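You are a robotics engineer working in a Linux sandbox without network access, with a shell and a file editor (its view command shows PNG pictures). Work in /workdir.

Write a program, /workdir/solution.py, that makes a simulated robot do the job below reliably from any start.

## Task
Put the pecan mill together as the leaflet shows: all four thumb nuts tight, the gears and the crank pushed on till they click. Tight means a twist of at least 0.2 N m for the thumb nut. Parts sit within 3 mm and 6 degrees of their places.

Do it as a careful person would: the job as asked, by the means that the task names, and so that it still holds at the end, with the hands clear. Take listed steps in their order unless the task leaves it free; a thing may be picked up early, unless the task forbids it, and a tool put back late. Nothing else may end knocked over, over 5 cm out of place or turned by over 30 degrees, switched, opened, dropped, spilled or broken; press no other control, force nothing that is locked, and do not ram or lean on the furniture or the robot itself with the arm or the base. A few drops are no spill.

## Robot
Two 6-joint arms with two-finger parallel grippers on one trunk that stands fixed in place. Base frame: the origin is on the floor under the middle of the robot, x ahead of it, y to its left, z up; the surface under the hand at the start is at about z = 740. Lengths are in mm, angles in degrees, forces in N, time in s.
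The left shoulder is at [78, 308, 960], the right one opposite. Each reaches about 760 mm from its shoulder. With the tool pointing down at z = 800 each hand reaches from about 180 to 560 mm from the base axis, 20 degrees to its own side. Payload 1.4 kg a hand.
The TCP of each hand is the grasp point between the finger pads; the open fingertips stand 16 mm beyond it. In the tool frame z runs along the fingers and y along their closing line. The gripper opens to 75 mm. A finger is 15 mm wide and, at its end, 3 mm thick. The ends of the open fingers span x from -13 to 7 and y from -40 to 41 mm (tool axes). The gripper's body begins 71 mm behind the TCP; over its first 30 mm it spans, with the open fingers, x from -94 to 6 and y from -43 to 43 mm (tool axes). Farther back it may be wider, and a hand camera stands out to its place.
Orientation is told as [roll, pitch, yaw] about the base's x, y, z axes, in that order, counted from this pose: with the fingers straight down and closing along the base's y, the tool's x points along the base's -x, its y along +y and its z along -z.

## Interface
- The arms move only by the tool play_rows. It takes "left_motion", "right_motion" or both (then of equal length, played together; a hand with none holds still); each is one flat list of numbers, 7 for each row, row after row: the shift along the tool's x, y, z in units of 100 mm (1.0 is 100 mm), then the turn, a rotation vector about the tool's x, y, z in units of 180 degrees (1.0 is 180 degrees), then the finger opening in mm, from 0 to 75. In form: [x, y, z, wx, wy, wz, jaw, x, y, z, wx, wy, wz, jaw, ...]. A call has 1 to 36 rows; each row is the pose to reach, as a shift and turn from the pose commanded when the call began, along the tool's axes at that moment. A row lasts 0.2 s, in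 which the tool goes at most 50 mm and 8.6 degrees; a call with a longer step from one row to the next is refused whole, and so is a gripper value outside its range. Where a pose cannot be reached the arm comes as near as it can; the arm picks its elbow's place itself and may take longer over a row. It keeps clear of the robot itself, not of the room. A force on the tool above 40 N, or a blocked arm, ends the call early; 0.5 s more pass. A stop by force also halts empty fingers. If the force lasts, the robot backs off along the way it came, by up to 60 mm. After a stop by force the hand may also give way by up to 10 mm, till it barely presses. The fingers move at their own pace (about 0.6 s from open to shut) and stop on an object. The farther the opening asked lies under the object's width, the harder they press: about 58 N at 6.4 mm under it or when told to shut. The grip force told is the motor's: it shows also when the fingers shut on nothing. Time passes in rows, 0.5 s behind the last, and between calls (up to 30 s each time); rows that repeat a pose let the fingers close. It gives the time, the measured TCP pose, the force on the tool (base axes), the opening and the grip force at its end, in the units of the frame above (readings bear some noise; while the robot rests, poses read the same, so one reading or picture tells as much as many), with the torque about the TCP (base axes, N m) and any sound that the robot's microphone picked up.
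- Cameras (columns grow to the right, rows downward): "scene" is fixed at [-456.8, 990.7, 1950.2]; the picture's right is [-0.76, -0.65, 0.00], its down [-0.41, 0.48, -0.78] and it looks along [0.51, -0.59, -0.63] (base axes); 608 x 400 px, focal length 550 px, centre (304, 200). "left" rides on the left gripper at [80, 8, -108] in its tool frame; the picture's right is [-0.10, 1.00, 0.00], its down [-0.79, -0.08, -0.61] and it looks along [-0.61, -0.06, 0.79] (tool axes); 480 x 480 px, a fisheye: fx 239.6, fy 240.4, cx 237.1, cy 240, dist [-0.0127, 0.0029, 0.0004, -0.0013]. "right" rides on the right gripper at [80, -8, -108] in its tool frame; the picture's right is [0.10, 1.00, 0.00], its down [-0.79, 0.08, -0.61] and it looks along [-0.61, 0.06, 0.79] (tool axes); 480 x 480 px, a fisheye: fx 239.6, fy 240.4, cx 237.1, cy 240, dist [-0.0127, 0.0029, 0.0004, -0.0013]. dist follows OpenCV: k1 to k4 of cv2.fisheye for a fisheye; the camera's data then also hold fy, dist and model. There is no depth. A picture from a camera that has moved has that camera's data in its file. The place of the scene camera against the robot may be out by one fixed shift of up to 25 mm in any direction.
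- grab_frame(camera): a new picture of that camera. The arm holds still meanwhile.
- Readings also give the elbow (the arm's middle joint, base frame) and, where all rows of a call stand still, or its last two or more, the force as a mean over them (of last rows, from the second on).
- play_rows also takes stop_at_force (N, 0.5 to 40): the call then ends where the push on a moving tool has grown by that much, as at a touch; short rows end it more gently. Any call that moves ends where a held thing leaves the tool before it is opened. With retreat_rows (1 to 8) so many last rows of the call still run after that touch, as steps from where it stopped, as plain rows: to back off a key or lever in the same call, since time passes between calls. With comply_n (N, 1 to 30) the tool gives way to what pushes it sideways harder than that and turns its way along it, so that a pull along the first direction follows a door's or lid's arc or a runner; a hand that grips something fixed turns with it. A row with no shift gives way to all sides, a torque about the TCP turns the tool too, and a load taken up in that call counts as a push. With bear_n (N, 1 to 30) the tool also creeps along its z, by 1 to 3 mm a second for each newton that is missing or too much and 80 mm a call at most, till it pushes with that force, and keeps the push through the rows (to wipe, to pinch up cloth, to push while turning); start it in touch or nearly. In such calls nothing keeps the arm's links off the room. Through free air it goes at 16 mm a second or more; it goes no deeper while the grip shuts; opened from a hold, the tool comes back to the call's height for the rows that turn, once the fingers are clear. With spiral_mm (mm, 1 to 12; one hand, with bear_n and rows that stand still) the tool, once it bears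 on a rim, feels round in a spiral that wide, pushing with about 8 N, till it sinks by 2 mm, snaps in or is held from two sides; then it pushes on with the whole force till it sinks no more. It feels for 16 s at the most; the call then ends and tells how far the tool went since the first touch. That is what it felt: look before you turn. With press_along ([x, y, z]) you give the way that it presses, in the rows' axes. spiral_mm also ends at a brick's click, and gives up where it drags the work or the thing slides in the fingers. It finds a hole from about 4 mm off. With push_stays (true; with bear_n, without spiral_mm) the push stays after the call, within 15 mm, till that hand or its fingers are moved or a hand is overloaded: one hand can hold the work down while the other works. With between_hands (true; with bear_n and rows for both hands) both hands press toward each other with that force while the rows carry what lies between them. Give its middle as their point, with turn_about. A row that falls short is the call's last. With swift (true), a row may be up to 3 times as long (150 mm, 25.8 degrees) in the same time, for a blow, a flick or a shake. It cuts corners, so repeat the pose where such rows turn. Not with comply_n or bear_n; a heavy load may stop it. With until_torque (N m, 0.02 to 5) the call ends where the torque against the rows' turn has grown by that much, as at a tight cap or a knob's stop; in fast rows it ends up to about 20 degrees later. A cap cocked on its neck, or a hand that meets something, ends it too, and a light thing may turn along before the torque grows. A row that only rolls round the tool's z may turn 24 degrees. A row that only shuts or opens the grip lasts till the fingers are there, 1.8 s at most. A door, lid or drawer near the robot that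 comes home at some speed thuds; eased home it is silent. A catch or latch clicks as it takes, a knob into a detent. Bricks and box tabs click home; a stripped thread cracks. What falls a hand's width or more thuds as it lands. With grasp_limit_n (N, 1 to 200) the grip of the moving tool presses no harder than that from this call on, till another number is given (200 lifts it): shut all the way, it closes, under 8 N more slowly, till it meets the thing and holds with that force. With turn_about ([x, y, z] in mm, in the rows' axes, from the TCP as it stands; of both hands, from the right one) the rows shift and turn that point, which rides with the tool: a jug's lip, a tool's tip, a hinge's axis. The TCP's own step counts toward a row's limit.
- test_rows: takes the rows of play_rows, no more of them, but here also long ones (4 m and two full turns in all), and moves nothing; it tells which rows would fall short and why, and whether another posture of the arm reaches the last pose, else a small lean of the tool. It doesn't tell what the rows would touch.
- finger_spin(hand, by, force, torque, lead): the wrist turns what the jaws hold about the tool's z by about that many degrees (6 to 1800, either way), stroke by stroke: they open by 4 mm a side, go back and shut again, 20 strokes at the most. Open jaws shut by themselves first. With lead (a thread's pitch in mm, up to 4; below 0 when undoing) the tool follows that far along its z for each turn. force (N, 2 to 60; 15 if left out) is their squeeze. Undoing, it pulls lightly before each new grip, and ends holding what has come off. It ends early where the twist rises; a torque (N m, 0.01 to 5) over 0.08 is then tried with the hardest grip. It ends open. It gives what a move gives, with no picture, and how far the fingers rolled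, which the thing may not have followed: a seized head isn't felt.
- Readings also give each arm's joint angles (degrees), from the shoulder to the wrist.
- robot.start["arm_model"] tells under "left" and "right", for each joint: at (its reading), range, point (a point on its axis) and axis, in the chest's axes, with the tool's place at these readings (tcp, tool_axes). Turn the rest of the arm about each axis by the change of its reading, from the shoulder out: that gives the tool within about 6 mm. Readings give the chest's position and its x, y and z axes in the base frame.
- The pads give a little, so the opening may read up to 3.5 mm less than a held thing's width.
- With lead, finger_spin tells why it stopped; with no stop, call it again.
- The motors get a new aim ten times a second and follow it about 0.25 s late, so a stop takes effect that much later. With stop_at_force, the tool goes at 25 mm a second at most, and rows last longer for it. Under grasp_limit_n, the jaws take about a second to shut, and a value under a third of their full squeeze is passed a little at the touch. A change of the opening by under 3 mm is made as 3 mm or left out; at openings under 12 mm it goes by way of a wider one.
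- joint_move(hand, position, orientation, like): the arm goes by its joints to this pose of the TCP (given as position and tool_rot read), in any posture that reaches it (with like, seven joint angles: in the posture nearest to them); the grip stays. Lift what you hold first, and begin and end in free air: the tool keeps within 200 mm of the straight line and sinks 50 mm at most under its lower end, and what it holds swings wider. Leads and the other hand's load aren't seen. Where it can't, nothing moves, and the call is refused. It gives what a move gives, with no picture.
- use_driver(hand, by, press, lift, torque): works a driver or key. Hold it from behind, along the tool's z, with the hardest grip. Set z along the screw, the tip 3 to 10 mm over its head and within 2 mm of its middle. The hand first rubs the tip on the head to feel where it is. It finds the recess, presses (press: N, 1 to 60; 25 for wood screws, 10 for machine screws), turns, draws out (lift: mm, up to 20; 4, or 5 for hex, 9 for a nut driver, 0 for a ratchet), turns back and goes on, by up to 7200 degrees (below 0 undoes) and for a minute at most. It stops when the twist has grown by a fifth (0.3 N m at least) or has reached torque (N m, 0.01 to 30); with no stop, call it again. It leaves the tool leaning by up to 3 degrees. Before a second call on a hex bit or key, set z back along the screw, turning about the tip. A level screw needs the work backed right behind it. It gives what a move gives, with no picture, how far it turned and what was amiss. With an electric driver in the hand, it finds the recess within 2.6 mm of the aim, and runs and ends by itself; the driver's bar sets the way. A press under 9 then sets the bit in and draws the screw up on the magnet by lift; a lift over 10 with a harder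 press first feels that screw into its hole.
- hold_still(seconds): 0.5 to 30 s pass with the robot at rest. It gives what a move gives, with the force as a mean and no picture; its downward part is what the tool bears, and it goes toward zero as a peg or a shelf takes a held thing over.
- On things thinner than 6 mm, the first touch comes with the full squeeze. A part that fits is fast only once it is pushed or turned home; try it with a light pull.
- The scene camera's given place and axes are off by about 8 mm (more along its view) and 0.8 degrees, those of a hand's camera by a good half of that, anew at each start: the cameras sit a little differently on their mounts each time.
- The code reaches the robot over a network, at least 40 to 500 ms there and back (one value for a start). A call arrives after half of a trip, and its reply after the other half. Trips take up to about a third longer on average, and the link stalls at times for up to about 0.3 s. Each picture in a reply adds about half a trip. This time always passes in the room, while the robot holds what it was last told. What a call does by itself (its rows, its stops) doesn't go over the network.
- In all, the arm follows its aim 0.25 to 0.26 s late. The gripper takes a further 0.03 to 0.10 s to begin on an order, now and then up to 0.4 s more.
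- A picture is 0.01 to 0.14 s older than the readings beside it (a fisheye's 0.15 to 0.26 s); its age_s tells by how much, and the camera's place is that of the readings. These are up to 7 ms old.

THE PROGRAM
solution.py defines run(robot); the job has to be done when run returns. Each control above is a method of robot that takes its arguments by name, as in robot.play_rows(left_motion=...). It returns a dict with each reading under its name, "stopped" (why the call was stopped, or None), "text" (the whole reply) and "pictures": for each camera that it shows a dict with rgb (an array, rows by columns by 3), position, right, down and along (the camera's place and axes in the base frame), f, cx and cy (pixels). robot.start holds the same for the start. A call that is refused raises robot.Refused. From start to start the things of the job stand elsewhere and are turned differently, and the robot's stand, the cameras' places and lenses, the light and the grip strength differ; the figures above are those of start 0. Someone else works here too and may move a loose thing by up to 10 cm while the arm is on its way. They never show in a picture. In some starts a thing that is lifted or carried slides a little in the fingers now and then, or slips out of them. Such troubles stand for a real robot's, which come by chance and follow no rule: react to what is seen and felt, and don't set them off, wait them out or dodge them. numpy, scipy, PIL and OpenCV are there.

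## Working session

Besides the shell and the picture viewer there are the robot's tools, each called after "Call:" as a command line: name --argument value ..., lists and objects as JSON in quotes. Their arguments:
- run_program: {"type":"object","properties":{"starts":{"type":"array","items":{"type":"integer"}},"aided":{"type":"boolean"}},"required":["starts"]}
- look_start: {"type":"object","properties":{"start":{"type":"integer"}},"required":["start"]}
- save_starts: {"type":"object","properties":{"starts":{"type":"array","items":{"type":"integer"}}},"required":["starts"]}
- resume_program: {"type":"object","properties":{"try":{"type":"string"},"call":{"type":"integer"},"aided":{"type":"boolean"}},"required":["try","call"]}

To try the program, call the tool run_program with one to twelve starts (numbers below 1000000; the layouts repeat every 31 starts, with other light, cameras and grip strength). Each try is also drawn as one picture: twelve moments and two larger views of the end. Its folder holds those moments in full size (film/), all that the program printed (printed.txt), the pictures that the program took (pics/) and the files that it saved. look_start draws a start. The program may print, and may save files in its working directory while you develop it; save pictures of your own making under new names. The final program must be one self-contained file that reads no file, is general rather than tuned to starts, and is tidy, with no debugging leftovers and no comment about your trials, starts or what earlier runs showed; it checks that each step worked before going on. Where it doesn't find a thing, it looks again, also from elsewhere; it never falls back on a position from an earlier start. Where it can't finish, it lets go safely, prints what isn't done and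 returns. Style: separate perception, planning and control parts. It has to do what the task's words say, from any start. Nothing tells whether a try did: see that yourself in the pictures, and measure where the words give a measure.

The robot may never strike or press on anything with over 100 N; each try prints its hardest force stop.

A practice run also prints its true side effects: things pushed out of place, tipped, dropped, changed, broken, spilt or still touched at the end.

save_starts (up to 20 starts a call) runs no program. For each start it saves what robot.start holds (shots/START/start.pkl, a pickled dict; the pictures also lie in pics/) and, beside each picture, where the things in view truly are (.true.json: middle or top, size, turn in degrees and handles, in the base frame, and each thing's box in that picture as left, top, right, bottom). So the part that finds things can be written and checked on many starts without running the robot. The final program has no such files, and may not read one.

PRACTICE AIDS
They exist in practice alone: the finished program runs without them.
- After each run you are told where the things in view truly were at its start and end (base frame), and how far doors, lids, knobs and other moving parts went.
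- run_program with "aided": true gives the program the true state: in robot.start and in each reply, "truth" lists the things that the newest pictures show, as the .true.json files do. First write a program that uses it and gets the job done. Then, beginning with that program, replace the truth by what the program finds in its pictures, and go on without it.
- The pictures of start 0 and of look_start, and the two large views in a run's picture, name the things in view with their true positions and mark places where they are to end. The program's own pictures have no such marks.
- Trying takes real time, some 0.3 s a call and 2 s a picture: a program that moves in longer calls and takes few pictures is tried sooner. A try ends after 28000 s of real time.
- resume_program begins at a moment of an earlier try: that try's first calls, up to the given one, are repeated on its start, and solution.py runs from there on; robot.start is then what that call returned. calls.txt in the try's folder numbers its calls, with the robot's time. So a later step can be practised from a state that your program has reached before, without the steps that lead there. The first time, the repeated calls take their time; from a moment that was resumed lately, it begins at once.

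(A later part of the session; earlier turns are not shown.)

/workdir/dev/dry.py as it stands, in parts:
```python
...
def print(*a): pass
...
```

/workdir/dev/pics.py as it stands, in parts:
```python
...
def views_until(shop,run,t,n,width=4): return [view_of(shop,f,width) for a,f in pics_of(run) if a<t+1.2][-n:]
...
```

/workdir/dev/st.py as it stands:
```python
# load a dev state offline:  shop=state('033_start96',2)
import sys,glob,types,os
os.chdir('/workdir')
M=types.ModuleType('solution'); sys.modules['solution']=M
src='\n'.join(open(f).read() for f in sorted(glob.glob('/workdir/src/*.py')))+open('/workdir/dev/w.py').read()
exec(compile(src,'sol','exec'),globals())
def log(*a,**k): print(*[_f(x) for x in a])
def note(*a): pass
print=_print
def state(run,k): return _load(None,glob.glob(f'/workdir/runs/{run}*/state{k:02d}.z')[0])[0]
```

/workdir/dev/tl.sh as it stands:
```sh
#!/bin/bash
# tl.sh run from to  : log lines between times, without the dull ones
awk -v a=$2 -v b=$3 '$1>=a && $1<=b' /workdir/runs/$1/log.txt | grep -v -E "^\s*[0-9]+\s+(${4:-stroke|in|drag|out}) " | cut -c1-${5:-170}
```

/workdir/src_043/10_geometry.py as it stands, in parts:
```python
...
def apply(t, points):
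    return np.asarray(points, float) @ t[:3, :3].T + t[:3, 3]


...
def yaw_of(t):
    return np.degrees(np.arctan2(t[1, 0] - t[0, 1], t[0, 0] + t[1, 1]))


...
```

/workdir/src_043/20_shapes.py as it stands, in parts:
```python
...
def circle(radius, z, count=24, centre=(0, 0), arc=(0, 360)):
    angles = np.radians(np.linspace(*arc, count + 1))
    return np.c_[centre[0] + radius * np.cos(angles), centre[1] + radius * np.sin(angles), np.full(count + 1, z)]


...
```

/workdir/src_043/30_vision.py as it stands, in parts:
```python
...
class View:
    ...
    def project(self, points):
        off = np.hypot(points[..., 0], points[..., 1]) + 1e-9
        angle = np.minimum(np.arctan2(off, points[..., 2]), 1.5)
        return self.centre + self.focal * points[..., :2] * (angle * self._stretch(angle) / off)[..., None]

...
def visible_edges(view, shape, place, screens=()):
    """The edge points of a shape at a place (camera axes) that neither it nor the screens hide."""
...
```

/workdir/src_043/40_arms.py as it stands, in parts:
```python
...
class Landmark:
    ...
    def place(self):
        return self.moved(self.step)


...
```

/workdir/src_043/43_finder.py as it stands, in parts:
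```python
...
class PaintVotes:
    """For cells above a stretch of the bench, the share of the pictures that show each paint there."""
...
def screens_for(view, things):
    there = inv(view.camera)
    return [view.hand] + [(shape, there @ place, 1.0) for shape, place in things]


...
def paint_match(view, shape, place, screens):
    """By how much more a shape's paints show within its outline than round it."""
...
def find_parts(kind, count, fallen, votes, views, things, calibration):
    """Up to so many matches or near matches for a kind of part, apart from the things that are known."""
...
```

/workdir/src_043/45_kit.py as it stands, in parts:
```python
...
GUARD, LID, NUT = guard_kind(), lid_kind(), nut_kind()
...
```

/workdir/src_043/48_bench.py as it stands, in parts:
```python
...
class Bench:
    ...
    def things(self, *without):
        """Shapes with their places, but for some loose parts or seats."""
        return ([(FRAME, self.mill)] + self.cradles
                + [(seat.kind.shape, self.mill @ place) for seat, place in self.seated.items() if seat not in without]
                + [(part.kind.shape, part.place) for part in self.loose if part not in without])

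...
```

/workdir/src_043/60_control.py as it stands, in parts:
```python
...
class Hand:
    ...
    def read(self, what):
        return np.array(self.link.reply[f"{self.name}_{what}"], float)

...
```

```bash
cd /workdir; for r in 143 144 145 147 148 149 150 151 152 153 154; do echo == $r; awk '/STEP 3 /{p=1} /STEP 4 /{p=0} p' runs/043_start$r/log.txt | grep -E "push|confirm|TROUBLE" | cut -c1-150; done
```

```text
== 143
  875 push right [0.5 0.6 -0.6] 1.3
  887   confirm catch box 1.61 [-1.4 -43.4 2.6 1.6 -0.3 -0.3] [TRUE [[-1.2 -66.4 30.0] 0 0 [748.0 792.0]]]
  899   confirm catch box 1.54 [1.5 -0.1 2.0 1.2 -0.8 -1.7] [TRUE [[-0.6 -21.5 30.0] 0 0 [748.0 792.0]]]
  899   pushed 0.5 [1.5 -0.1 2.0 1.2 -0.8 -1.7]
== 144
  307 push left [0.7 0.4 -0.6] 0.7
  320   confirm catch box 1.6 [-0.1 -42.8 3.3 0.9 -0.6 -1.7] [TRUE [[0.3 -63.7 30.0] 0 0 [748.0 792.0]]]
  329   confirm catch box 1.49 [-1.0 0.3 0.7 0.1 -0.0 1.7] [TRUE [[-0.5 -22.4 30.0] 0 0 [748.0 792.0]]]
  329   pushed -3.6 [-1.0 0.3 0.7 0.1 -0.0 1.7]
== 145
  338 push right [0.2 0.3 -0.9] 1.6
  344   confirm catch box 1.39 [-0.5 -40.8 0.8 -0.2 -0.2 -0.3] [TRUE [[0.0 -60.0 30.0] 0 0 [748.0 792.0]]]
  354   confirm catch box 1.03 [0.2 -0.7 0.1 -1.3 1.0 -1.9] [TRUE [[1.0 -22.0 30.0] 0 0 [748.0 792.0]]]
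  354   pushed -0.2 [0.2 -0.7 0.1 -1.3 1.0 -1.9]
== 147
  331 push left [0.3 -0.7 -0.6] 1.2
  342   confirm catch box 1.74 [-2.9 -42.4 2.4 1.9 0.4 -2.0] [TRUE [[-0.4 -60.6 30.0] 0 0 [748.0 792.0]]]
  352   confirm catch box 1.63 [-0.6 -4.5 -0.3 0.1 0.1 3.2] [TRUE [[1.0 -23.1 30.0] 2 0 [748.0 792.0]]]
  352   pushed 4.8 [-0.6 -4.5 -0.3 0.1 0.1 3.2]
  352 TROUBLE the catch box does not slide home @slide_box_home
  355 push left [0.4 -0.7 -0.6] 1.2
  366   confirm catch box 1.79 [-0.5 -4.1 2.5 2.8 0.6 -1.2] [TRUE [[1.0 -23.1 30.0] 2 0 [748.0 792.0]]]
  376   confirm catch box 1.66 [-1.2 -3.6 -0.0 0.4 0.2 1.1] [TRUE [[0.3 -22.4 30.0] 0 0 [748.0 792.0]]]
  376   pushed 4.0 [-1.2 -3.6 -0.0 0.4 0.2 1.1]
  376 TROUBLE the catch box does not slide home @slide_box_home
  448 TROUBLE the fingers have missed the mill @recover>stand_mill>drag>grasp_mill
  451 push left [0.3 -0.7 -0.6] 1.2
  451 TROUBLE the left hand finds no way @slide_box_home>go
  454 push left [0.3 -0.7 -0.6] 1.2
  466   confirm catch box 1.79 [-1.9 -3.3 2.1 2.4 0.8 2.5] [TRUE [[0.3 -22.4 30.0] 0 0 [748.0 792.0]]]
  477   confirm catch box 1.66 [-2.1 -1.3 -0.8 -0.1 0.1 0.8] [TRUE [[-0.4 -21.7 30.0] 0 0 [748.0 792.0]]]
  477   pushed 1.7 [-2.1 -1.3 -0.8 -0.1 0.1 0.8]
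== 148
  423 push left [0.3 0.6 -0.8] 0.7
  434   confirm catch box 1.2 [0.7 -39.3 1.2 -0.5 0.5 -0.6] [TRUE [[0.8 -60.1 30.0] -1 0 [748.0 792.0]]]
  444   confirm catch box 1.2 [0.8 0.6 -1.1 0.8 0.7 -0.4] [TRUE [[1.7 -21.8 30.0] 0 0 [748.0 792.0]]]
  444   pushed -0.8 [0.8 0.6 -1.1 0.8 0.7 -0.4]
== 149
  263 push left [0.5 0.3 -0.8] 0.6
  270   confirm catch box 1.21 [-1.0 -42.7 -0.2 -0.4 -0.6 -0.4] [TRUE [[-0.9 -64.2 30.0] 0 0 [748.0 792.0]]]
  280   confirm catch box 1.27 [-0.6 0.4 -2.5 0.4 0.1 -0.3] [TRUE [[-0.6 -21.5 30.0] 0 0 [748.0 792.0]]]
  280   pushed -3.1 [-0.6 0.4 -2.5 0.4 0.1 -0.3]
== 150
  812 push right [0.7 0.2 -0.6] 0.5
  820   confirm catch box 1.54 [2.1 -44.1 -0.6 -2.3 -0.0 0.8] [TRUE [[-0.8 -61.3 30.0] 0 0 [748.0 792.0]]]
  832   confirm catch box 1.57 [0.2 0.3 1.1 0.9 0.1 1.5] [TRUE [[0.8 -22.0 30.0] 0 0 [748.0 792.0]]]
  832   pushed -0.2 [0.2 0.3 1.1 0.9 0.1 1.5]
== 151
  425 push left [0.3 -0.7 -0.6] 1.2
  442   confirm catch box 1.73 [-0.3 -43.2 1.3 2.4 0.1 0.9] [TRUE [[1.4 -62.0 30.0] 1 0 [748.0 792.0]]]
  453   confirm catch box 1.62 [-0.7 -3.2 0.8 1.3 0.4 1.2] [TRUE [[1.4 -22.4 30.0] 0 0 [748.0 792.0]]]
  453   pushed 3.7 [-0.7 -3.2 0.8 1.3 0.4 1.2]
  453 TROUBLE the catch box does not slide home @slide_box_home
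  457 push left [0.3 -0.7 -0.6] 1.1
  459   confirm catch box 1.7 [-0.4 -3.2 2.8 2.8 0.6 1.1] [TRUE [[1.4 -22.4 30.0] 0 0 [748.0 792.0]]]
  470   confirm catch box 1.6 [-1.0 -0.8 0.0 0.7 0.1 0.8] [TRUE [[1.4 -22.4 30.0] 0 0 [748.0 792.0]]]
  470   pushed 1.2 [-1.0 -0.8 0.0 0.7 0.1 0.8]
== 152
  470 push right [0.2 0.5 -0.8] 1.6
  477   confirm catch box 1.42 [-0.5 -42.5 0.2 0.2 0.0 0.4] [TRUE [[1.7 -63.3 30.0] 1 0 [748.0 792.0]]]
  488   confirm catch box 1.33 [-1.2 0.5 -0.0 1.4 0.2 0.7] [TRUE [[-0.0 -21.5 30.0] 0 0 [748.0 792.0]]]
  488   pushed -2.2 [-1.2 0.5 -0.0 1.4 0.2 0.7]
== 153
  328 push left [0.5 -0.6 -0.6] 1.2
  343   confirm catch box 1.68 [0.2 -43.0 1.9 1.0 0.6 2.2] [TRUE [[1.8 -63.0 30.0] 0 0 [748.0 792.0]]]
  353   confirm catch box 1.47 [0.1 -0.3 -0.2 -0.5 -0.3 -1.2] [TRUE [[1.1 -21.9 30.0] 0 0 [748.0 792.0]]]
  353   pushed 0.4 [0.1 -0.3 -0.2 -0.5 -0.3 -1.2]
== 154
  398 push left [0.4 -0.7 -0.6] 1.1
  409   confirm catch box 1.49 [-0.6 -42.5 2.8 1.4 0.5 0.6] [TRUE [[-1.0 -59.1 30.0] 0 0 [748.0 792.0]]]
  421   confirm catch box 1.47 [-1.3 -3.6 -0.5 -0.3 0.2 0.7] [TRUE [[0.3 -24.5 30.0] 0 0 [748.0 792.0]]]
  421   pushed 4.0 [-1.3 -3.6 -0.5 -0.3 0.2 0.7]
  421 TROUBLE the catch box does not slide home @slide_box_home
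  424 push left [0.4 -0.7 -0.6] 1.1
  426   confirm catch box 1.6 [-1.6 -3.8 0.5 -0.2 0.8 3.2] [TRUE [[0.3 -24.5 30.0] 0 0 [748.0 792.0]]]
  437   confirm catch box 1.55 [-1.8 -0.3 -1.7 -1.0 -0.3 -0.4] [TRUE [[0.4 -21.7 30.0] 0 0 [748.0 792.0]]]
  437   pushed 0.4 [-1.8 -0.3 -1.7 -1.0 -0.3 -0.4]
```

```bash
cd /workdir; for r in 143 149 153; do echo == $r; awk '/STEP 23 /{p=1} p' runs/043_start$r/log.txt | grep -E "take|see|search|TROUBLE" | cut -c1-150 | head -8; done;  dev/tl.sh 043_start149 2176 2400 "drag|out|in|press|probe|mill" 200 | head -50
```

```text
== 143
 4739 take hopper lid [618.0 -314.0 740.0] -1 cost 1.0 jaw 38 z [0.5 0.4 -0.8]
 4747   see hopper lid 0.78 [-3.5 1.2 -2.1 0.5 0.4 0.3]
 4747 TROUBLE the hopper lid is not where it was @put_in>fetch>take>close_in
 4764 search 0 3 [] doubtful [619.0 -314.0 740.0]
 4828 search 1 12 [] doubtful [618.0 -316.0 740.0]
 4950 search 2 33 [] doubtful [618.0 -316.0 740.0]
 5007 search 3 42 [] doubtful [618.0 -316.0 740.0]
 5119 search 0 18 [] doubtful [620.0 -314.0 740.0]
== 149
 2740 take hopper lid [481.0 -324.0 740.0] -1 cost 0.9 jaw 38 z [0.4 0.7 -0.6]
 2746   see hopper lid 0.17 [-17.9 7.8 -2.2 0.2 0.3 0.2]
 2746 TROUBLE the hopper lid is not where it was @put_in>fetch>take>close_in
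 2773 search 0 3 [] doubtful [520.0 -399.0 740.0]
 2808 search 1 12 [[hopper lid [517.0 -398.0 740.0] 1.25]] doubtful []
 2808 take hopper lid [517.0 -398.0 740.0] -1 cost 0.9 jaw 38 z [0.7 -0.4 -0.6]
 2814   see hopper lid 0.97 [1.8 0.8 0.2 -0.4 0.4 -2.1]
 2816   see hopper lid 0.82 [-1.9 -3.3 0.8 -0.6 0.2 1.0]
== 153
 2552 take hopper lid [395.0 -419.0 740.0] -1 cost 3.1 jaw 38 z [0.1 -0.8 -0.6]
 2562   see hopper lid 0.31 [-9.8 -0.9 0.4 -0.2 0.1 -4.7]
 2562 TROUBLE the hopper lid is not where it was @put_in>fetch>take>close_in
 2581 search 0 3 [[hopper lid [300.0 -431.0 740.0] 1.12]] doubtful []
 2581 take hopper lid [300.0 -431.0 740.0] -1 cost 3.1 jaw 38 z [0.1 -0.8 -0.6]
 2593   see hopper lid 1.0 [5.3 -3.3 1.7 -0.7 -0.2 -0.5]
 2595   see hopper lid 0.84 [-0.3 -1.7 1.2 -0.5 -0.2 0.2]
 2176 STEP 19 putting the black gear in calls 829 cpu 76
 2176 take black gear [642.0 -107.0 740.0] -1 cost 6.8 jaw 41.2 z [0.5 0.1 -0.9]
 2182   see black gear 1.24 [-0.3 2.6 -0.2 -0.0 0.0 0.1]
 2184   see black gear 1.25 [1.1 -1.4 -0.2 0.0 0.1 0.1]
 2189   touch 3.0 4.1 [3.4 2.3] [0.8 0.0 -0.5]
 2191   see again 1.08 [3.8 2.5 0.0]
 2199   shut [-0.6 -0.0 1.9 -0.5 -0.2 -0.2] w 0.0
 2199   missed [-2.2 0.5 -0.3 -0.5 -0.0 -0.3]
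 2203 TROUBLE the fingers have missed the black gear @put_in>fetch>take>seize
 2205 take black gear [643.0 -106.0 740.0] -1 cost 7.2 jaw 41.2 z [0.5 0.1 -0.9]
 2206   see black gear 0.76 [23.4 3.5 3.2 0.1 -0.4 0.0]
 2206 TROUBLE the black gear lies a little elsewhere @put_in>fetch>take>close_in
 2208 rake black gear [666.0 -103.0 743.0] -1 0.1 [-39.0 -22.5 0.0] z [0.8 0.5 -0.4]
 2221   see black gear 1.2 [12.6 4.4 1.2 -0.1 -0.0 0.0]
 2221 TROUBLE the black gear lies a little elsewhere @put_in>fetch>make_way>rake_in>close_in
 2224 rake black gear [679.0 -98.0 744.0] -1 0.3 [-65.0 -37.5 0.0] z [0.8 0.5 -0.4]
 2228   see black gear 1.19 [1.9 -0.0 -0.4 -0.0 0.1 0.0]
 2230   see black gear 1.17 [3.6 0.6 -0.2 -0.0 0.1 -0.0]
 2247   raked [-66.3 -36.1 -2.2]
 2269 search 0 3 [[black gear [627.0 -128.0 740.0] 1.28]] doubtful []
 2269 take black gear [627.0 -128.0 740.0] -1 cost 1.9 jaw 34 z [0.5 0.1 -0.9]
 2272   see black gear 1.22 [-1.2 0.7 -0.2 -0.0 0.0 0.1]
 2274   see black gear 1.22 [0.8 0.7 -0.2 -0.1 0.0 0.0]
 2278   touch 3.0 2.5 [0.6 0.7] [0.8 0.2 -0.5]
 2280   see again 1.09 [1.5 0.6 0.0]
 2289   shut [-2.0 -2.5 -2.6 0.6 0.1 -0.3] w 0.0
 2289   missed [-2.4 -2.5 -3.0 0.6 0.1 -0.4]
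 2293 TROUBLE the fingers have missed the black gear @put_in>fetch>take>seize
 2295 take black gear [626.0 -127.0 740.0] -1 cost 2.8 jaw 34 z [0.4 0.4 -0.9]
 2297   see black gear 1.18 [26.7 1.0 2.2 0.1 -0.2 -0.2]
 2297 TROUBLE the black gear lies a little elsewhere @put_in>fetch>take>close_in
 2299 rake black gear [653.0 -126.0 742.0] -1 0.1 [-39.0 -22.5 0.0] z [0.8 0.5 -0.4]
 2307   see black gear 1.21 [5.6 3.3 0.6 0.0 -0.1 0.1]
 2309   see black gear 1.15 [0.8 3.4 -0.5 -0.1 0.2 -0.1]
 2324   raked [-39.9 -20.7 -0.8]
 2348 search 0 3 [[black gear [624.0 -138.0 740.0] 1.3]] doubtful []
 2348 take black gear [624.0 -138.0 740.0] -1 cost 5.1 jaw 34 z [0.1 0.5 -0.9]
 2357   see black gear 1.02 [-1.7 -1.6 -0.1 -0.3 0.0 -0.1]
 2359   see black gear 1.12 [1.9 3.8 -0.0 0.1 0.0 1.4]
 2368   touch 2.0 3.8 [2.4 -0.0] [0.0 -0.0 -1.0]
 2370   see again 1.07 [2.8 4.5 -0.0]
 2373   shut [-1.1 -0.0 0.7 0.1 -0.5 0.3] w 20.0
 2376   held 0.38  [-0.8 -0.0 -1.3 0.2 1.6 -0.2] w 20.0
 2376 insert black gear right z [0.7 0.4 -0.5]
 2390   held 0.4  [-0.9 0.2 -1.2 0.6 1.8 0.5] w 19.6
 2396   held 0.44  [-1.0 -0.4 -1.5 -0.4 1.8 -0.8] w 19.6
 2398   mouth [-20.6 -90.7 113.9] [TRUE [[-19.8 -87.7 114.0] 2 89 [827.0 881.0]]]
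```

```bash
cd /workdir; dev/tl.sh 043_start150 3848 4250 "drag|out|mill" 200 | head -90
```

```text
 3848   confirm brass gear 1.06 [-0.2 0.1 0.0 -0.6 -0.3 -0.0] [TRUE [[20.3 -63.9 114.0] 0 90 [827.0 882.0]]]
 3848 STEP 21 putting the crank in calls 1342 cpu 125
 3848 take crank [465.0 -135.0 751.0] -1 cost 3.2 jaw 35 z [0.7 -0.2 -0.7]
 3870   see crank 1.04 [1.1 -1.2 -7.0 0.1 0.7 -0.0]
 3874   see crank 1.14 [1.2 -0.9 -2.3 -0.8 0.5 -0.7]
 3878   shut [0.0 0.8 1.4 -0.3 -0.4 -0.1] w 21.1
 3881   held 0.64  [3.9 -0.5 -1.0 0.9 0.4 -1.2] w 21.1
 3881 insert crank right z [0.6 0.7 -0.3]
 3891   held 0.65  [3.6 -0.5 -0.4 0.6 1.3 -1.9] w 21.1
 3896   held 0.65  [2.6 -0.7 0.2 0.5 2.0 -1.7] w 21.1
 3900   mouth [35.6 -121.4 88.6] [TRUE [[39.0 -118.2 85.0] 0 89 [785.0 865.0]]]
 3903   in 12.4 12.2 [-0.1 -1.1 -0.0]
 3904   in 4.2 11.4 [-5.4 -2.6 -0.0]
 3911   probe 0 11.0 [1.1 0.2 -0.4]
 3919   probe 3 11.0 [3.1 -0.6 -0.4]
 3927   probe -3 11.0 [-1.2 0.1 -0.4]
 3936   probe 6 -0.3 [16.5 0.1 -11.7]
 3938   in -3 1.6 [-0.3 -2.3 -0.0]
 3947   captive [5.4 8.4] [1.3 -1.5] -0.3
 3951   braces 13 short 0.8 
 3967   press 8 True [1.2 -2.1 0.9] [-8.5 -4.1 -0.2] [-2.7 -0.7 -2.4] 
 3970   press 12 True [2.5 -2.7 1.1] [-12.6 -4.9 -0.8] [-2.9 -0.7 -2.9] 
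 3974   press 16 True [3.3 -3.3 1.2] [-15.4 -5.8 -0.8] [-4.1 -2.9 -3.1] 
 3976   press 20 True [4.7 -3.9 1.5] [-18.3 -6.6 -1.0] [-4.2 -2.8 -3.2] 
 3980   press 24 True [5.9 -4.2 1.6] [-22.4 -9.3 -0.5] [-5.6 -4.0 -3.7] 
 3983   press 28 True [6.8 -4.9 1.5] [-24.7 -9.1 -0.2] [-5.6 -4.0 -3.7] 
 3987   press 32 True [8.5 -5.6 2.0] [-26.1 -10.1 -1.9] [-7.8 -4.7 -5.5] 
 4002   probe 0 -2.7 [1.8 -7.1 0.6]
 4006   press 8 True [-1.0 -1.9 -0.5] [-8.7 -3.5 0.2] [-2.6 -0.1 -2.8] 
 4008   press 12 True [0.0 -2.3 -0.6] [-12.0 -6.3 -0.3] [-2.3 -0.1 -2.5] 
 4012   press 16 True [1.1 -2.7 -0.1] [-15.4 -5.9 -1.0] [-3.9 -2.6 -2.8] 
 4015   press 20 True [2.0 -3.3 0.1] [-19.1 -8.4 -0.7] [-3.9 -2.6 -3.0] 
 4019   press 24 True [3.2 -3.4 0.5] [-23.5 -8.5 -1.0] [-5.8 -3.7 -3.9] 
 4021   press 28 True [4.3 -4.0 0.8] [-26.4 -10.5 -1.0] [-5.5 -3.9 -4.0] 
 4025   press 32 True [5.4 -4.5 1.1] [-29.9 -11.7 -0.6] [-7.6 -4.4 -5.3] 
 4049 TROUBLE the crank does not click @put_in>press_home
 4049 put back crank
 4097 search 0 3 [[crank [481.0 -142.0 751.0] 1.02]] doubtful []
 4097 take crank [481.0 -142.0 751.0] -1 cost 3.2 jaw 35 z [0.7 -0.2 -0.7]
 4107   see crank 1.08 [0.1 0.9 -4.3 1.1 0.8 0.1]
 4110   see crank 1.13 [1.3 -1.3 -2.1 -0.1 0.3 -0.6]
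 4115   shut [-0.5 0.6 1.4 -0.4 -0.3 -0.1] w 21.1
 4117   held 0.64  [5.3 -1.0 -2.7 -1.1 0.6 -2.1] w 21.1
 4117 insert crank right z [0.6 0.8 -0.3]
 4127   held 0.68  [3.2 -0.2 -1.8 1.7 5.3 -1.6] w 21.0
 4138   held 0.64  [2.8 -0.5 -1.3 1.3 5.1 -1.6] w 21.0
 4142   mouth [34.4 -120.3 90.1] [TRUE [[35.5 -116.1 91.0] -2 91 [791.0 871.0]]]
 4144   in 11.4 10.9 [-0.9 0.7 0.0]
 4146   in 2.9 2.3 [-1.6 0.1 -0.0]
 4148   in -3 1.0 [-2.7 -0.1 -0.0]
 4157   captive [2.4 3.0] [0.8 3.4] 2.1
 4160   braces 13 short 1.6 
 4177   press 8 True [0.9 -2.4 0.5] [-7.0 -2.7 -1.4] [-1.9 1.1 -2.2] 
 4179   press 12 True [2.2 -2.5 0.9] [-10.8 -3.9 -0.8] [-1.4 0.9 -2.5] 
 4183   press 16 True [3.9 -3.1 0.7] [-14.1 -4.6 -2.5] [-3.4 -0.0 -2.6] heard: snap
 4199   confirm crank 1.01 [0.6 2.9 -0.7 -2.5 1.3 -1.5] [TRUE [[20.8 -98.4 86.0] 1 90 [786.0 866.0]]]
 4199 STEP 22 putting the finger guard in calls 1476 cpu 138
 4199 take finger guard [368.0 -96.0 740.0] 1 cost 1.3 jaw 27.6 z [0.4 -0.3 -0.9]
 4212   see finger guard 1.53 [0.0 -5.3 1.0 -0.2 0.2 -0.1]
 4215   see finger guard 1.53 [1.9 1.0 0.8 -0.2 0.0 0.1]
 4220   shut [0.2 0.3 -2.4 0.4 0.2 0.1] w 12.7
 4222   held 0.82  [-0.7 -0.2 1.9 -0.2 -0.8 -0.8] w 12.6
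 4222 insert finger guard left z [0.4 -0.3 -0.9]
 4229   held 0.71  [-1.3 0.6 3.4 0.4 -0.8 -2.0] w 12.6
 4232   held 0.75  [-1.2 0.6 3.3 0.3 -0.8 -2.1] w 12.6
 4235   mouth [0.2 0.2 240.7] [TRUE [[-1.2 2.6 241.0] 90 1 [958.0 1004.0]]]
 4238   in 53.5 55.4 [0.3 1.0 0.0]
 4240   in 47.4 49.9 [0.5 1.0 0.0]
 4241   in 41.9 43.5 [0.5 0.6 0.0]
 4243   in 35.5 36.4 [0.4 0.5 0.0]
 4245   in 28.4 31.2 [1.1 1.5 0.0]
 4247   in 23.2 26.3 [0.8 1.0 0.0]
 4248   in 18.3 20.3 [0.6 1.5 0.0]
 4250   in 12.3 15.9 [1.9 0.6 0.0]
```

```bash
cd /workdir; cat src/44_sights.py; cat dev/pics.py; ls runs/043_start143 | tail -30
```

```text
# ---------------------------------------------------------------- perception: taking stock, and close looks

def take_stock(views, wanted, bench, calibration, around=None, reach=220):
    """Looks for so many parts of each kind, all over the bench or round a spot.

    Returns the finds, and the spots at which something nearly matched.
    """
    things = [thing for thing in bench.things() if thing[0] is not CRADLE or not set(ROLLERS) & set(wanted)] + [(CHEST, np.eye(4))]
    window = () if around is None else (around[:2] - reach, around[:2] + reach)
    votes, found, doubtful = PaintVotes(views, [things[0], things[-1]], *window), [], []
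    for kind, count in wanted.items():
        finds = find_parts(kind, count, kind in bench.handled, votes, views, things, calibration)
        sure = [find for find in finds if find.score > 1]
        found, things = found + sure, things + [(kind.shape, find.place) for find in sure]
        doubtful += [find.place[:3, 3] for find in finds if find.score <= 1]
    return found, doubtful


def settle(finds, calibration):
    """Calibrates the arms on found parts as well, and gives the places that follow."""
    marks = [Landmark(find.place, find.kind.lift) for find in finds]
    for mark, find in zip(marks, finds):
        for view, fit in find.sightings:
            if fit.score > 0.45:
                calibration.add(view, mark, fit)
    calibration.solve(3)
    return [mark.place for mark in marks]


def least_seen(views, bench, count, around=None):
    """The free spots within reach, or round a spot, that the pictures show the worst."""
    grid, things = bench_grid(CELL, TABLE + 10)[:, :, 0], bench.things() + [(CHEST, np.eye(4))]
    seen = 0.0
    for view in views:
        points = apply(inv(view.camera), grid)
        seen = seen + view.sample(view.project(points), np.uint8(sight_lines(view, things))) / np.linalg.norm(points, axis=-1) ** 4
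    near = np.min([np.linalg.norm(CELLS - arm_base(side)[:2], axis=-1) for side in SIGNS], axis=0) < 750
    near &= around is None or np.linalg.norm(CELLS - around[:2], axis=-1) < 170
    taken = np.any([footprint(thing) for thing in things[:-1]], axis=0)
    free = near & (distance_transform_edt(~bench.top) < 120 / CELL) & (distance_transform_edt(~taken) > 12 / CELL)
    seen = np.where(free & (bench.clutter[0][0].depth(grid.reshape(-1, 3) + 40 * Z).reshape(free.shape) > 0), seen, np.inf)
    for _ in range(count):
        spot = grid[np.unravel_index(seen.argmin(), seen.shape)]
        seen = np.where(np.linalg.norm(grid - spot, axis=-1) < 130, np.inf, seen)
        yield spot


def sight_part(view, kind, place, things, doubt):
    """Where a part is, near a place, by one picture from close by; and how well it matches: above 1 is a match."""
    screens = screens_for(view, near_things(things, place[:3, 3]))
    fit = search_shape(view, kind.shape, inv(view.camera) @ place, doubt, screens, 24)
    score = (fit.score + 0.3 * paint_match(view, kind.shape, fit.place, screens)) / kind.pass_mark
    note(view, f"{kind.name} {score:.2f} {fit.count}", (kind.shape, fit.place, screens))  #D
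    return merge(place, doubt, [(view.camera @ fit.place, fit_noise(fit))]), score


def sight_held(view, kind, tool, doubt, usual):
    """The hand's pose in the axes of the part that it holds, its match, and whether the part has slid in the fingers.

    The doubt says how far the given pose may be out along the camera's line of sight, and in its lean.
    """
    def doubts(across, along, lean):
        carry = adjoint(tool @ spin(Y, -36))
        return carry @ spread(across, 0.5, along, 1.5, lean, 1.5) @ carry.T

    guess, screens = inv(tool @ view.arm.mount), [view.hand]
    reaches, doubt = ((4, 3, 2), 0.25) if kind.small else ((10, 6, 3, 2), min(doubt, 1))
    best = kept = fit_shape(view, kind.shape, guess, doubts(2, 1.4 * doubt, 3 * doubt), screens, reaches)
    for angle in (0, 12, -12, 24, -24, 36, -36)[:1 if kind.small else 7] if kept.score < 0.85 * usual else ():
        turned = inv(view.arm.mount) @ spin(Y, angle) @ inv(tool)
        slid = search_shape(view, kind.shape, turned, doubts(6, 0.5, 1) if kind.small else doubts(6, 6, 6), screens, 20)
        step = pose_step(view.arm.mount @ kept.place @ inv(view.arm.mount @ slid.place))
        if abs(step[1]) < 3 and np.linalg.norm(step[[0, 2, 4]]) > 3:
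            best = max(best, slid._replace(score=slid.score - 0.08 - abs(angle) / 600), key=lambda fit: fit.score)
    return inv(view.arm.mount @ best.place), best.score, best is not kept


def sight_grip(view, kind, grip, tool, fingers, things):
    """The pose of another hand, which stands at a tool pose, in the axes of the part that it holds; and its match."""
    doubt = adjoint(grip) @ (spread(4, 2, 4, 1, 1, 1) if kind.small else spread(5, 1, 5, 1.5, 5, 1.5)) @ adjoint(grip).T
    seen, match = max((sight_part(view, kind, tool @ spin(Y, angle) @ inv(grip), things + [(fingers, tool)], doubt)
                       for angle in (0, 7, -7, 14, -14)[:1 if kind.small else 5]), key=lambda sight: sight[1])
    return inv(seen) @ tool, match


FRAME_WITH_HOPPER = Shape(frame_pieces() + [piece.moved(shift(z=TOP)) for piece in hopper_pieces()], 4.0)


def sight_mill(view, bench, calibration, held=(), sideways=3.0, yaw=1.0):
    """Where the mill stands by one picture from close by, and how well it matches."""
    shape = FRAME_WITH_HOPPER if HOPPER_SEAT in bench.seated else FRAME
    screens = screens_for(view, near_things(bench.things(HOPPER_SEAT)[1:], bench.mill[:3, 3]) + list(held))
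    guess, doubt = inv(view.camera) @ bench.mill, calibration.doubt(view, bench.mill) + bench_doubt(bench.mill, sideways, 0.5, yaw)
    fit = fit_shape(view, shape, guess, doubt, screens, (8, 5, 3, 2, 2))
    for angle in (0, -4 * yaw, 4 * yaw):
        if fit.score < 0.55:
            start = likely_shifts(view, shape, guess @ spin(Z, angle), screens, 36, 1)[0][0]
            fit = max(fit, fit_shape(view, shape, guess, 4 * doubt, screens, (10, 6, 3, 2, 2), start), key=lambda f: f.score)
    note(view, f"mill {fit.score:.2f} {fit.count}", (shape, fit.place, screens), *[(s, inv(view.camera) @ p, [view.hand]) for s, p in held])  #D
    return view.camera @ fit.place, fit.score
exec(open('/workdir/dev/st.py').read())
import json,re
from PIL import Image
def pics_of(run):
    t=[float(l.split()[1]) for l in open(f'runs/{run}/calls.txt') if l[0].isdigit() and 'grab_frame' in l]
    fs=sorted(glob.glob(f'runs/{run}/pics/*.png'),key=lambda f:int(os.path.basename(f).split('_')[0]))
    fs=[f for f in fs if not os.path.basename(f).startswith('000')]
    assert len(fs)==len(t),(len(fs),len(t))
    return [(a,f) for a,f in zip(t,fs) if 'scene' not in f]
def view_of(shop,f,width):
    p=json.load(open(f[:-4]+'.json')); p['rgb']=np.array(Image.open(f).convert('RGB'))
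    return View(p,shop.hands['right' in f].arm,width)
def views_until(shop,run,t,n,width=4): return [view_of(shop,f,width) for a,f in pics_of(run) if a<t+1.2][-n:]
def view_at(shop,run,t,width): return views_until(shop,run,t,1,width)[0]
def state_at(run,t):
    k=[int(l.split()[2]) for l in open(f'runs/{run}/log.txt') if ' STEP ' in l and float(l.split()[0])<=t][-1]
    return state(run,max(k,1))
n4739_236.jpg
n4747_237.jpg
n5198_238.jpg
n5201_239.jpg
pics
printed.txt
solution.py
state01.z
state02.z
state03.z
state04.z
state05.z
state06.z
state07.z
state08.z
state09.z
state10.z
state11.z
state12.z
state13.z
state14.z
state15.z
state16.z
state17.z
state18.z
state19.z
state20.z
state21.z
state22.z
state23.z
```

```bash
cd /workdir; tail -5 runs/043_start143/log.txt | cut -c1-200; cat > /tmp/a.py <<'E'
exec(open('/workdir/dev/pics.py').read())
run='043_start143'; shop=state(run,23); b=shop.bench
part=b.loose[0]; b.loose.clear()
views=views_until(shop,run,4828,12)
f=find_parts(LID,1,False,PaintVotes(views,[b.things()[0]],part.place[:2,3]-220,part.place[:2,3]+220),views,b.things(),shop.calibration)[0]
print(f.score,f.place[:3,3],yaw_of(f.place),part.place[:3,3],yaw_of(part.place))
ims=[]
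for v,fit in f.sightings:
    print(round(fit.score,2),round(paint_match(v,LID.shape,fit.place,screens_for(v,[])),2))
    im=cv2.resize(v.rgb[:,:,::-1],None,fx=3,fy=3,interpolation=cv2.INTER_CUBIC); raw=im.copy()
    p,t=visible_edges(v,LID.shape,fit.place,[v.hand]); uv=(v.project(apply(fit.place,p))+.5)*3-.5
    for u,w in uv: cv2.circle(im,(int(u),int(w)),1,(0,255,0),-1)
    c=uv.mean(0).astype(int); c=np.clip(c,200,1240)
    ims.append(np.vstack([x[c[1]-200:c[1]+200,c[0]-200:c[0]+200] for x in (raw,im)]))
cv2.imwrite('v/a.jpg',np.hstack(ims[:4]))
E
python3 /tmp/a.py
```

```text
 5185 take hopper lid [619.0 -314.0 740.0] -1 cost 1.0 jaw 38 z [0.6 0.0 -0.8]
 5198   see hopper lid 1.0 [-0.4 3.8 -1.8 0.2 0.3 -0.8]
 5201   see hopper lid 0.95 [-0.4 -0.0 -1.1 -0.1 -0.1 0.3]
 5204 DEVSTOP time
 5204 END cpu 301 MB 434
0.8880785235807201 [ 617.9 -315.8  740. ] 64.53903197643378 [ 618.  -313.9  739.8] 64.09662846661989
0.6 0.59
0.58 0.16
0.53 0.3
0.5 0.36
0.52 0.18
```

View /workdir/v/a.jpg

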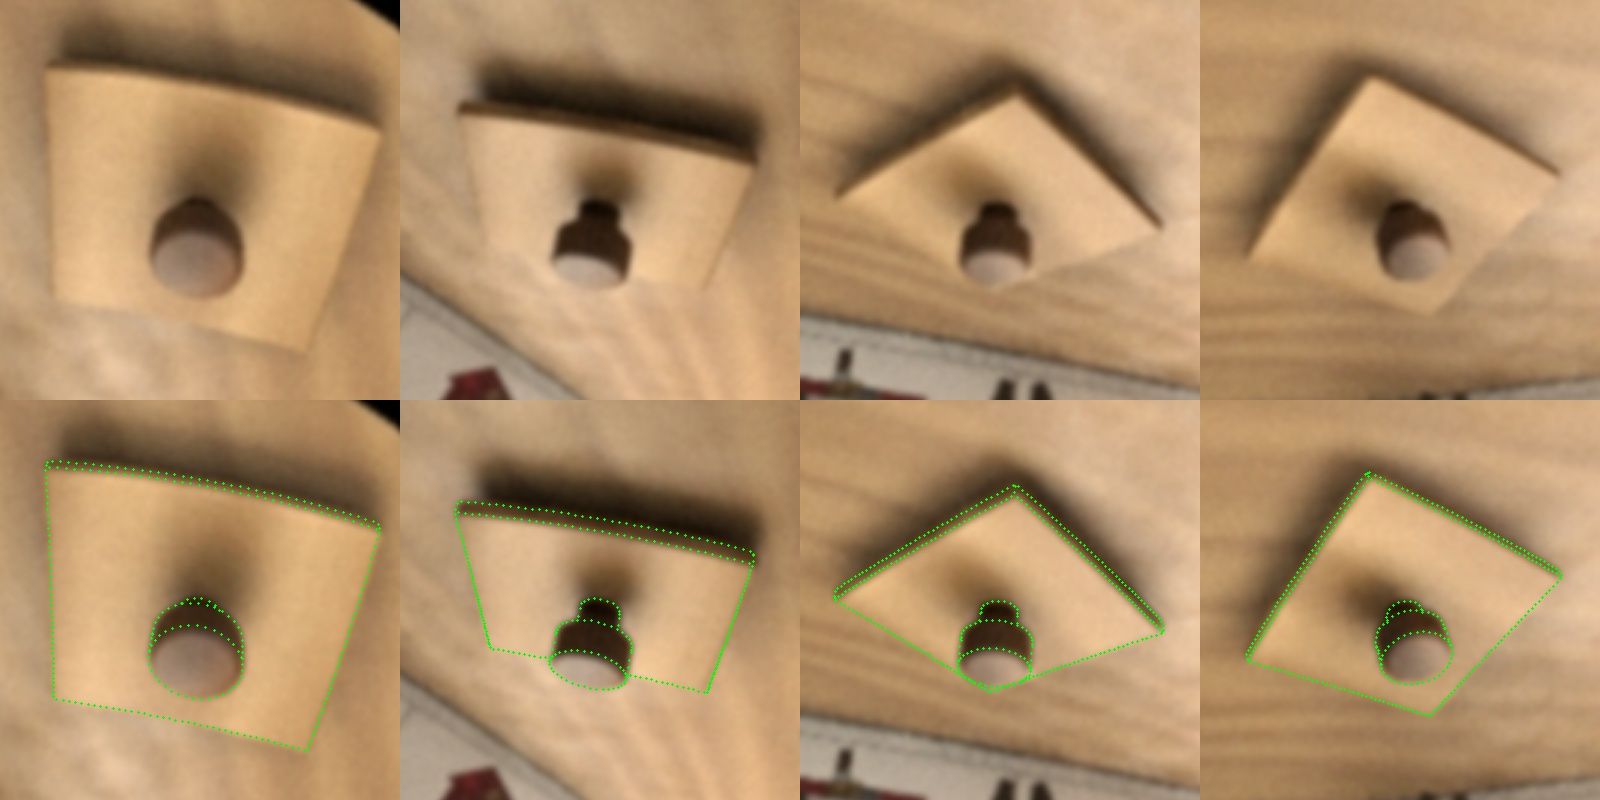

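```bash
cd /workdir; dev/tl.sh 043_start143 4033 4330 "drag|out|mill|in|press|probe" 170 | head -40; dev/tl.sh 043_start150 3391 3560 "drag|out|mill|in|press|probe" 170 | head -20; dev/tl.sh 043_start143 1515 2380 "drag|out|mill|in|press|probe|see|held|anchor" 170 | head -40
```

```text
 4033 STEP 19 putting the black gear in calls 1400 cpu 252
 4033 take black gear [361.0 -396.0 740.0] -1 cost 2.8 jaw 34 z [0.3 0.4 -0.9]
 4038   see black gear 1.0 [1.6 -4.6 0.1 -0.0 -0.1 -0.1]
 4041   see black gear 0.95 [1.0 0.8 0.1 -0.1 -0.1 -0.7]
 4049   touch 2.0 5.3 [2.2 1.3] [0.0 -0.0 -1.0]
 4051   see again 1.01 [0.9 4.2 -0.0]
 4056   shut [0.1 0.2 0.6 0.1 -0.1 0.1] w 19.3
 4058   held 0.45  [-1.4 -0.5 -2.3 -0.6 -0.5 -0.7] w 19.3
 4058 insert black gear right z [0.6 0.7 -0.3]
 4073   held 0.44 SLID [-1.1 -0.1 -3.4 0.2 -0.5 -0.1] w 19.1
 4073 TROUBLE the black gear sits askew in the right hand @put_in>insert>take_aim>check_hold
 4073 put back black gear
 4171   inspect 5 [[[362.3 -391.4 740.0] [0.0 0.0 10.0] 1.23] [[365.5 -392.1 740.1] [-0.0 0.0 10.0] 1.14]] [[[387.0 -371.0 750.0] -86.0 0]]
 4171 search 0 3 [[black gear [362.0 -391.0 740.0] 1.23]] doubtful []
 4171 take black gear [365.0 -392.0 740.0] -1 cost 2.9 jaw 34 z [0.2 0.4 -0.9]
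 4178   see black gear 0.97 [-2.9 -4.2 -0.0 0.0 -0.0 -0.3]
 4180   see black gear 0.94 [0.9 0.9 0.1 -0.0 -0.1 0.4]
 4186   touch 2.0 5.6 [2.2 0.9] [0.0 -0.0 -1.0]
 4188   see again 0.97 [3.3 1.2 -0.0]
 4200   shut [0.9 -1.6 0.7 0.5 0.2 0.3] w 19.1
 4202   held 0.22  [-1.5 0.0 -0.9 0.3 -0.3 -0.0] w 19.1
 4202 insert black gear right z [0.6 0.7 -0.4]
 4216   held 0.26  [0.3 -0.2 0.0 -2.3 -0.1 -1.3] w 19.1
 4222   held 0.36 SLID [-2.1 -0.1 -3.9 0.6 1.3 -0.0] w 19.1
 4222 TROUBLE the black gear sits askew in the right hand @put_in>insert>take_aim>check_hold
 4222 put back black gear
 4222   route lacks 21 3 True
 4303   inspect 5 [[[368.8 -388.4 740.0] [0.0 -0.0 10.0] 1.23] [[367.7 -388.6 740.0] [-0.0 0.0 10.0] 1.13]] [[[391.0 -367.0 750.0] -78.0 0]]
 4303 search 0 3 [[black gear [369.0 -388.0 740.0] 1.23]] doubtful []
 4303 take black gear [368.0 -389.0 740.0] -1 cost 2.9 jaw 34 z [0.2 0.4 -0.9]
 4313   see black gear 1.0 [-0.8 -4.1 0.0 -0.0 -0.0 -0.1]
 4316   see black gear 0.99 [0.8 0.9 0.1 0.0 -0.1 0.9]
 4323   touch 2.0 5.7 [3.2 1.5] [0.0 -0.0 -1.0]
 4326   see again 0.98 [4.2 2.3 -0.0]
 4330   shut [-0.1 0.5 -0.4 -0.0 -0.2 -0.1] w 19.6
 3391 STEP 19 putting the black gear in calls 1168 cpu 113
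 3391 take black gear [357.0 -204.0 740.0] -1 cost 2.0 jaw 34 z [-0.1 0.5 -0.9]
 3399   see black gear 1.01 [1.4 0.7 0.0 0.0 0.0 0.5]
 3402   see black gear 1.15 [0.6 1.6 0.1 0.1 -0.2 -1.8]
 3408   touch 2.0 6.2 [1.1 2.3] [0.1 0.0 -1.0]
 3411   see again 1.04 [1.3 3.9 -0.0]
 3422   shut [-1.1 -0.1 -0.1 -0.2 -0.1 -0.5] w 18.2
 3425   held 0.44  [-2.0 0.3 -2.2 0.3 0.6 0.5] w 18.2
 3425 insert black gear right z [0.8 0.2 -0.5]
 3438   held 0.25  [-1.5 -0.3 -1.1 -0.1 0.4 -0.5] w 18.2
 3448   held 0.23  [0.1 -0.2 -0.2 -0.3 0.6 -0.2] w 18.2
 3448 TROUBLE the black gear sits askew in the right hand @put_in>insert>take_aim>check_hold
 3448 put back black gear
 3543   inspect 4 [[[355.5 -194.4 740.0] [0.0 0.0 10.0] 1.24] [[358.6 -192.2 740.1] [-0.0 -0.0 10.0] 1.21]] [[[359.0 -195.0 750.0] 34.0 0]]
 3543 search 0 3 [[black gear [356.0 -194.0 740.0] 1.24]] doubtful []
 3543 take black gear [359.0 -192.0 740.0] -1 cost 2.0 jaw 34 z [-0.1 0.5 -0.9]
 3552   see black gear 1.06 [-0.7 -2.6 -0.0 0.0 -0.0 -1.3]
 3555   see black gear 1.24 [-0.0 1.4 0.1 0.2 -0.1 -1.3]
 1515   confirm blue bearing 1.57 [0.2 0.5 -0.3 -0.9 0.1 -0.0] [TRUE [[0.2 45.9 132.0] -180 0 [855.0 889.0]]]
 1515 STEP 9 putting the blue bearing in calls 620 cpu 94
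 1515 take blue bearing [738.0 430.0 740.0] 1 cost 5.2 jaw 38.4 z [0.8 -0.2 -0.6]
 1536   shut [0.0 0.9 -1.5 -0.1 0.2 -0.0] w 9.2
 1538 insert blue bearing left z [0.4 -0.7 -0.6]
 1543   STOP left at [13.4 50.1 49.7 18.6 72.0 -24.8] rows [-14.2 71.3 41.6 15.9 68.3 -44.5] [48.3 37.5 75.3 17.4 84.2 -6.4] [stopped in row 15 (left hand): the held thin
 1544 TROUBLE the left arm stopped: stopped in row 15 (left hand): the held thing left the tool; the commanded pose is now the measured one @put_in>insert>go>travel>follo
 1564   inspect 1 [[[797.7 145.9 743.9] [-7.5 -6.6 0.0] 1.46]] [[[515.0 -102.0 872.0] 123.0 0] [[780.0 173.0 745.0] 134.0 90]]
 1564 search 0 3 [[blue bearing [798.0 146.0 744.0] 1.46]] doubtful []
 1564 rake blue bearing [798.0 146.0 745.0] 1 2.9 [-75.0 0.0 0.0] z [0.8 -0.5 -0.4]
 1604   raked [-74.3 0.6 0.8]
 1648   inspect 4 [[[752.8 147.0 743.2] [-7.5 -6.6 -0.0] 1.54] [[754.4 147.5 742.7] [-7.5 -6.6 -0.0] 1.51]] [[[515.0 -102.0 872.0] 123.0 0] [[736.0 171.0 745.0] 134.0 90]
 1648 search 0 3 [[blue bearing [753.0 147.0 743.0] 1.54]] doubtful []
 1648 rake blue bearing [754.0 147.0 745.0] 1 0.8 [-45.0 0.0 0.0] z [0.9 -0.2 -0.5]
 1690   raked [-43.9 0.8 0.7]
 1730   inspect 4 [[[722.5 147.9 744.7] [-7.5 -6.6 0.0] 1.39] [[722.4 148.1 743.4] [-7.5 -6.6 0.0] 1.52]] [[[515.0 -102.0 872.0] 123.0 0] [[706.0 171.0 745.0] 134.0 90]]
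 1730 search 0 3 [[blue bearing [722.0 148.0 745.0] 1.39]] doubtful []
 1730 rake blue bearing [722.0 148.0 745.0] 1 0.9 [-45.0 0.0 0.0] z [0.9 -0.2 -0.5]
 1774   raked [-43.6 1.2 0.5]
 1823   inspect 4 [[[699.5 150.4 744.2] [-7.5 -6.7 0.0] 1.54] [[701.2 150.0 743.6] [-7.5 -6.6 0.0] 1.47]] [[[515.0 -102.0 872.0] 123.0 0] [[684.0 172.0 745.0] 135.0 90]]
 1823 search 0 3 [[blue bearing [700.0 150.0 744.0] 1.54]] doubtful []
 1823 rake blue bearing [701.0 150.0 745.0] 1 0.9 [-65.0 -37.5 0.0] z [0.9 0.0 -0.5]
 1874   raked [-68.3 -35.7 -8.0]
 1921   inspect 4 [[[671.3 134.6 744.6] [-7.4 -6.7 0.0] 1.31] [[671.0 134.4 743.9] [-7.5 -6.7 0.0] 1.54]] [[[515.0 -102.0 872.0] 123.0 0] [[655.0 154.0 745.0] 135.0 90]]
 1921 search 0 3 [[blue bearing [671.0 135.0 745.0] 1.31]] doubtful []
 1921 rake blue bearing [671.0 134.0 745.0] 1 0.8 [-75.0 0.0 0.0] z [0.9 0.0 -0.5]
 1976   raked [-75.0 1.1 1.6]
 2020   inspect 4 [[[623.3 137.7 745.1] [-7.4 -6.7 -0.0] 1.51] [[625.2 135.6 744.2] [-7.4 -6.7 0.0] 1.41]] [[[515.0 -102.0 872.0] 123.0 0] [[608.0 153.0 745.0] 135.0 90]]
 2020 search 0 3 [[blue bearing [623.0 138.0 745.0] 1.51]] doubtful []
 2020 rake blue bearing [625.0 136.0 745.0] 1 0.6 [-75.0 0.0 0.0] z [0.9 0.0 -0.5]
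 2059   raked [-75.0 1.0 2.0]
 2112   inspect 4 [[[574.8 138.5 744.6] [-7.4 -6.8 0.0] 1.42] [[574.4 138.9 745.7] [-7.4 -6.8 0.0] 1.54]] [[[515.0 -102.0 872.0] 123.0 0] [[559.0 154.0 745.0] 136.0 90]]
 2112 search 0 3 [[blue bearing [575.0 138.0 745.0] 1.42]] doubtful []
 2112 take blue bearing [574.0 139.0 746.0] 1 cost 5.5 jaw 48.5 z [0.2 -0.3 -0.9]
 2129   shut [1.6 -0.8 -1.2 0.1 0.1 -0.0] w 33.5
 2132 hand over blue bearing to grip 10
 2135   STOP left at [17.1 30.4 82.3 34.6 70.5 -16.5] rows [15.0 46.6 74.0 39.8 78.0 -26.6] [21.6 6.7 94.1 26.5 59.8 -0.5] [stopped in row 5 (left hand): the held thing l
 2136 TROUBLE the left arm stopped: stopped in row 5 (left hand): the held thing left the tool; the commanded pose is now the measured one @put_in>fetch>regrasp>hand_over
 2180   inspect 4 [[[458.1 13.1 744.3] [-3.7 9.3 -0.0] 1.28] [[458.6 11.3 744.9] [-3.7 9.3 -0.0] 1.56]] [[[515.0 -102.0 872.0] 123.0 0] [[453.0 50.0 745.0] -155.0 90]]
 2180 search 0 3 [[blue bearing [458.0 13.0 744.0] 1.28]] doubtful []
```

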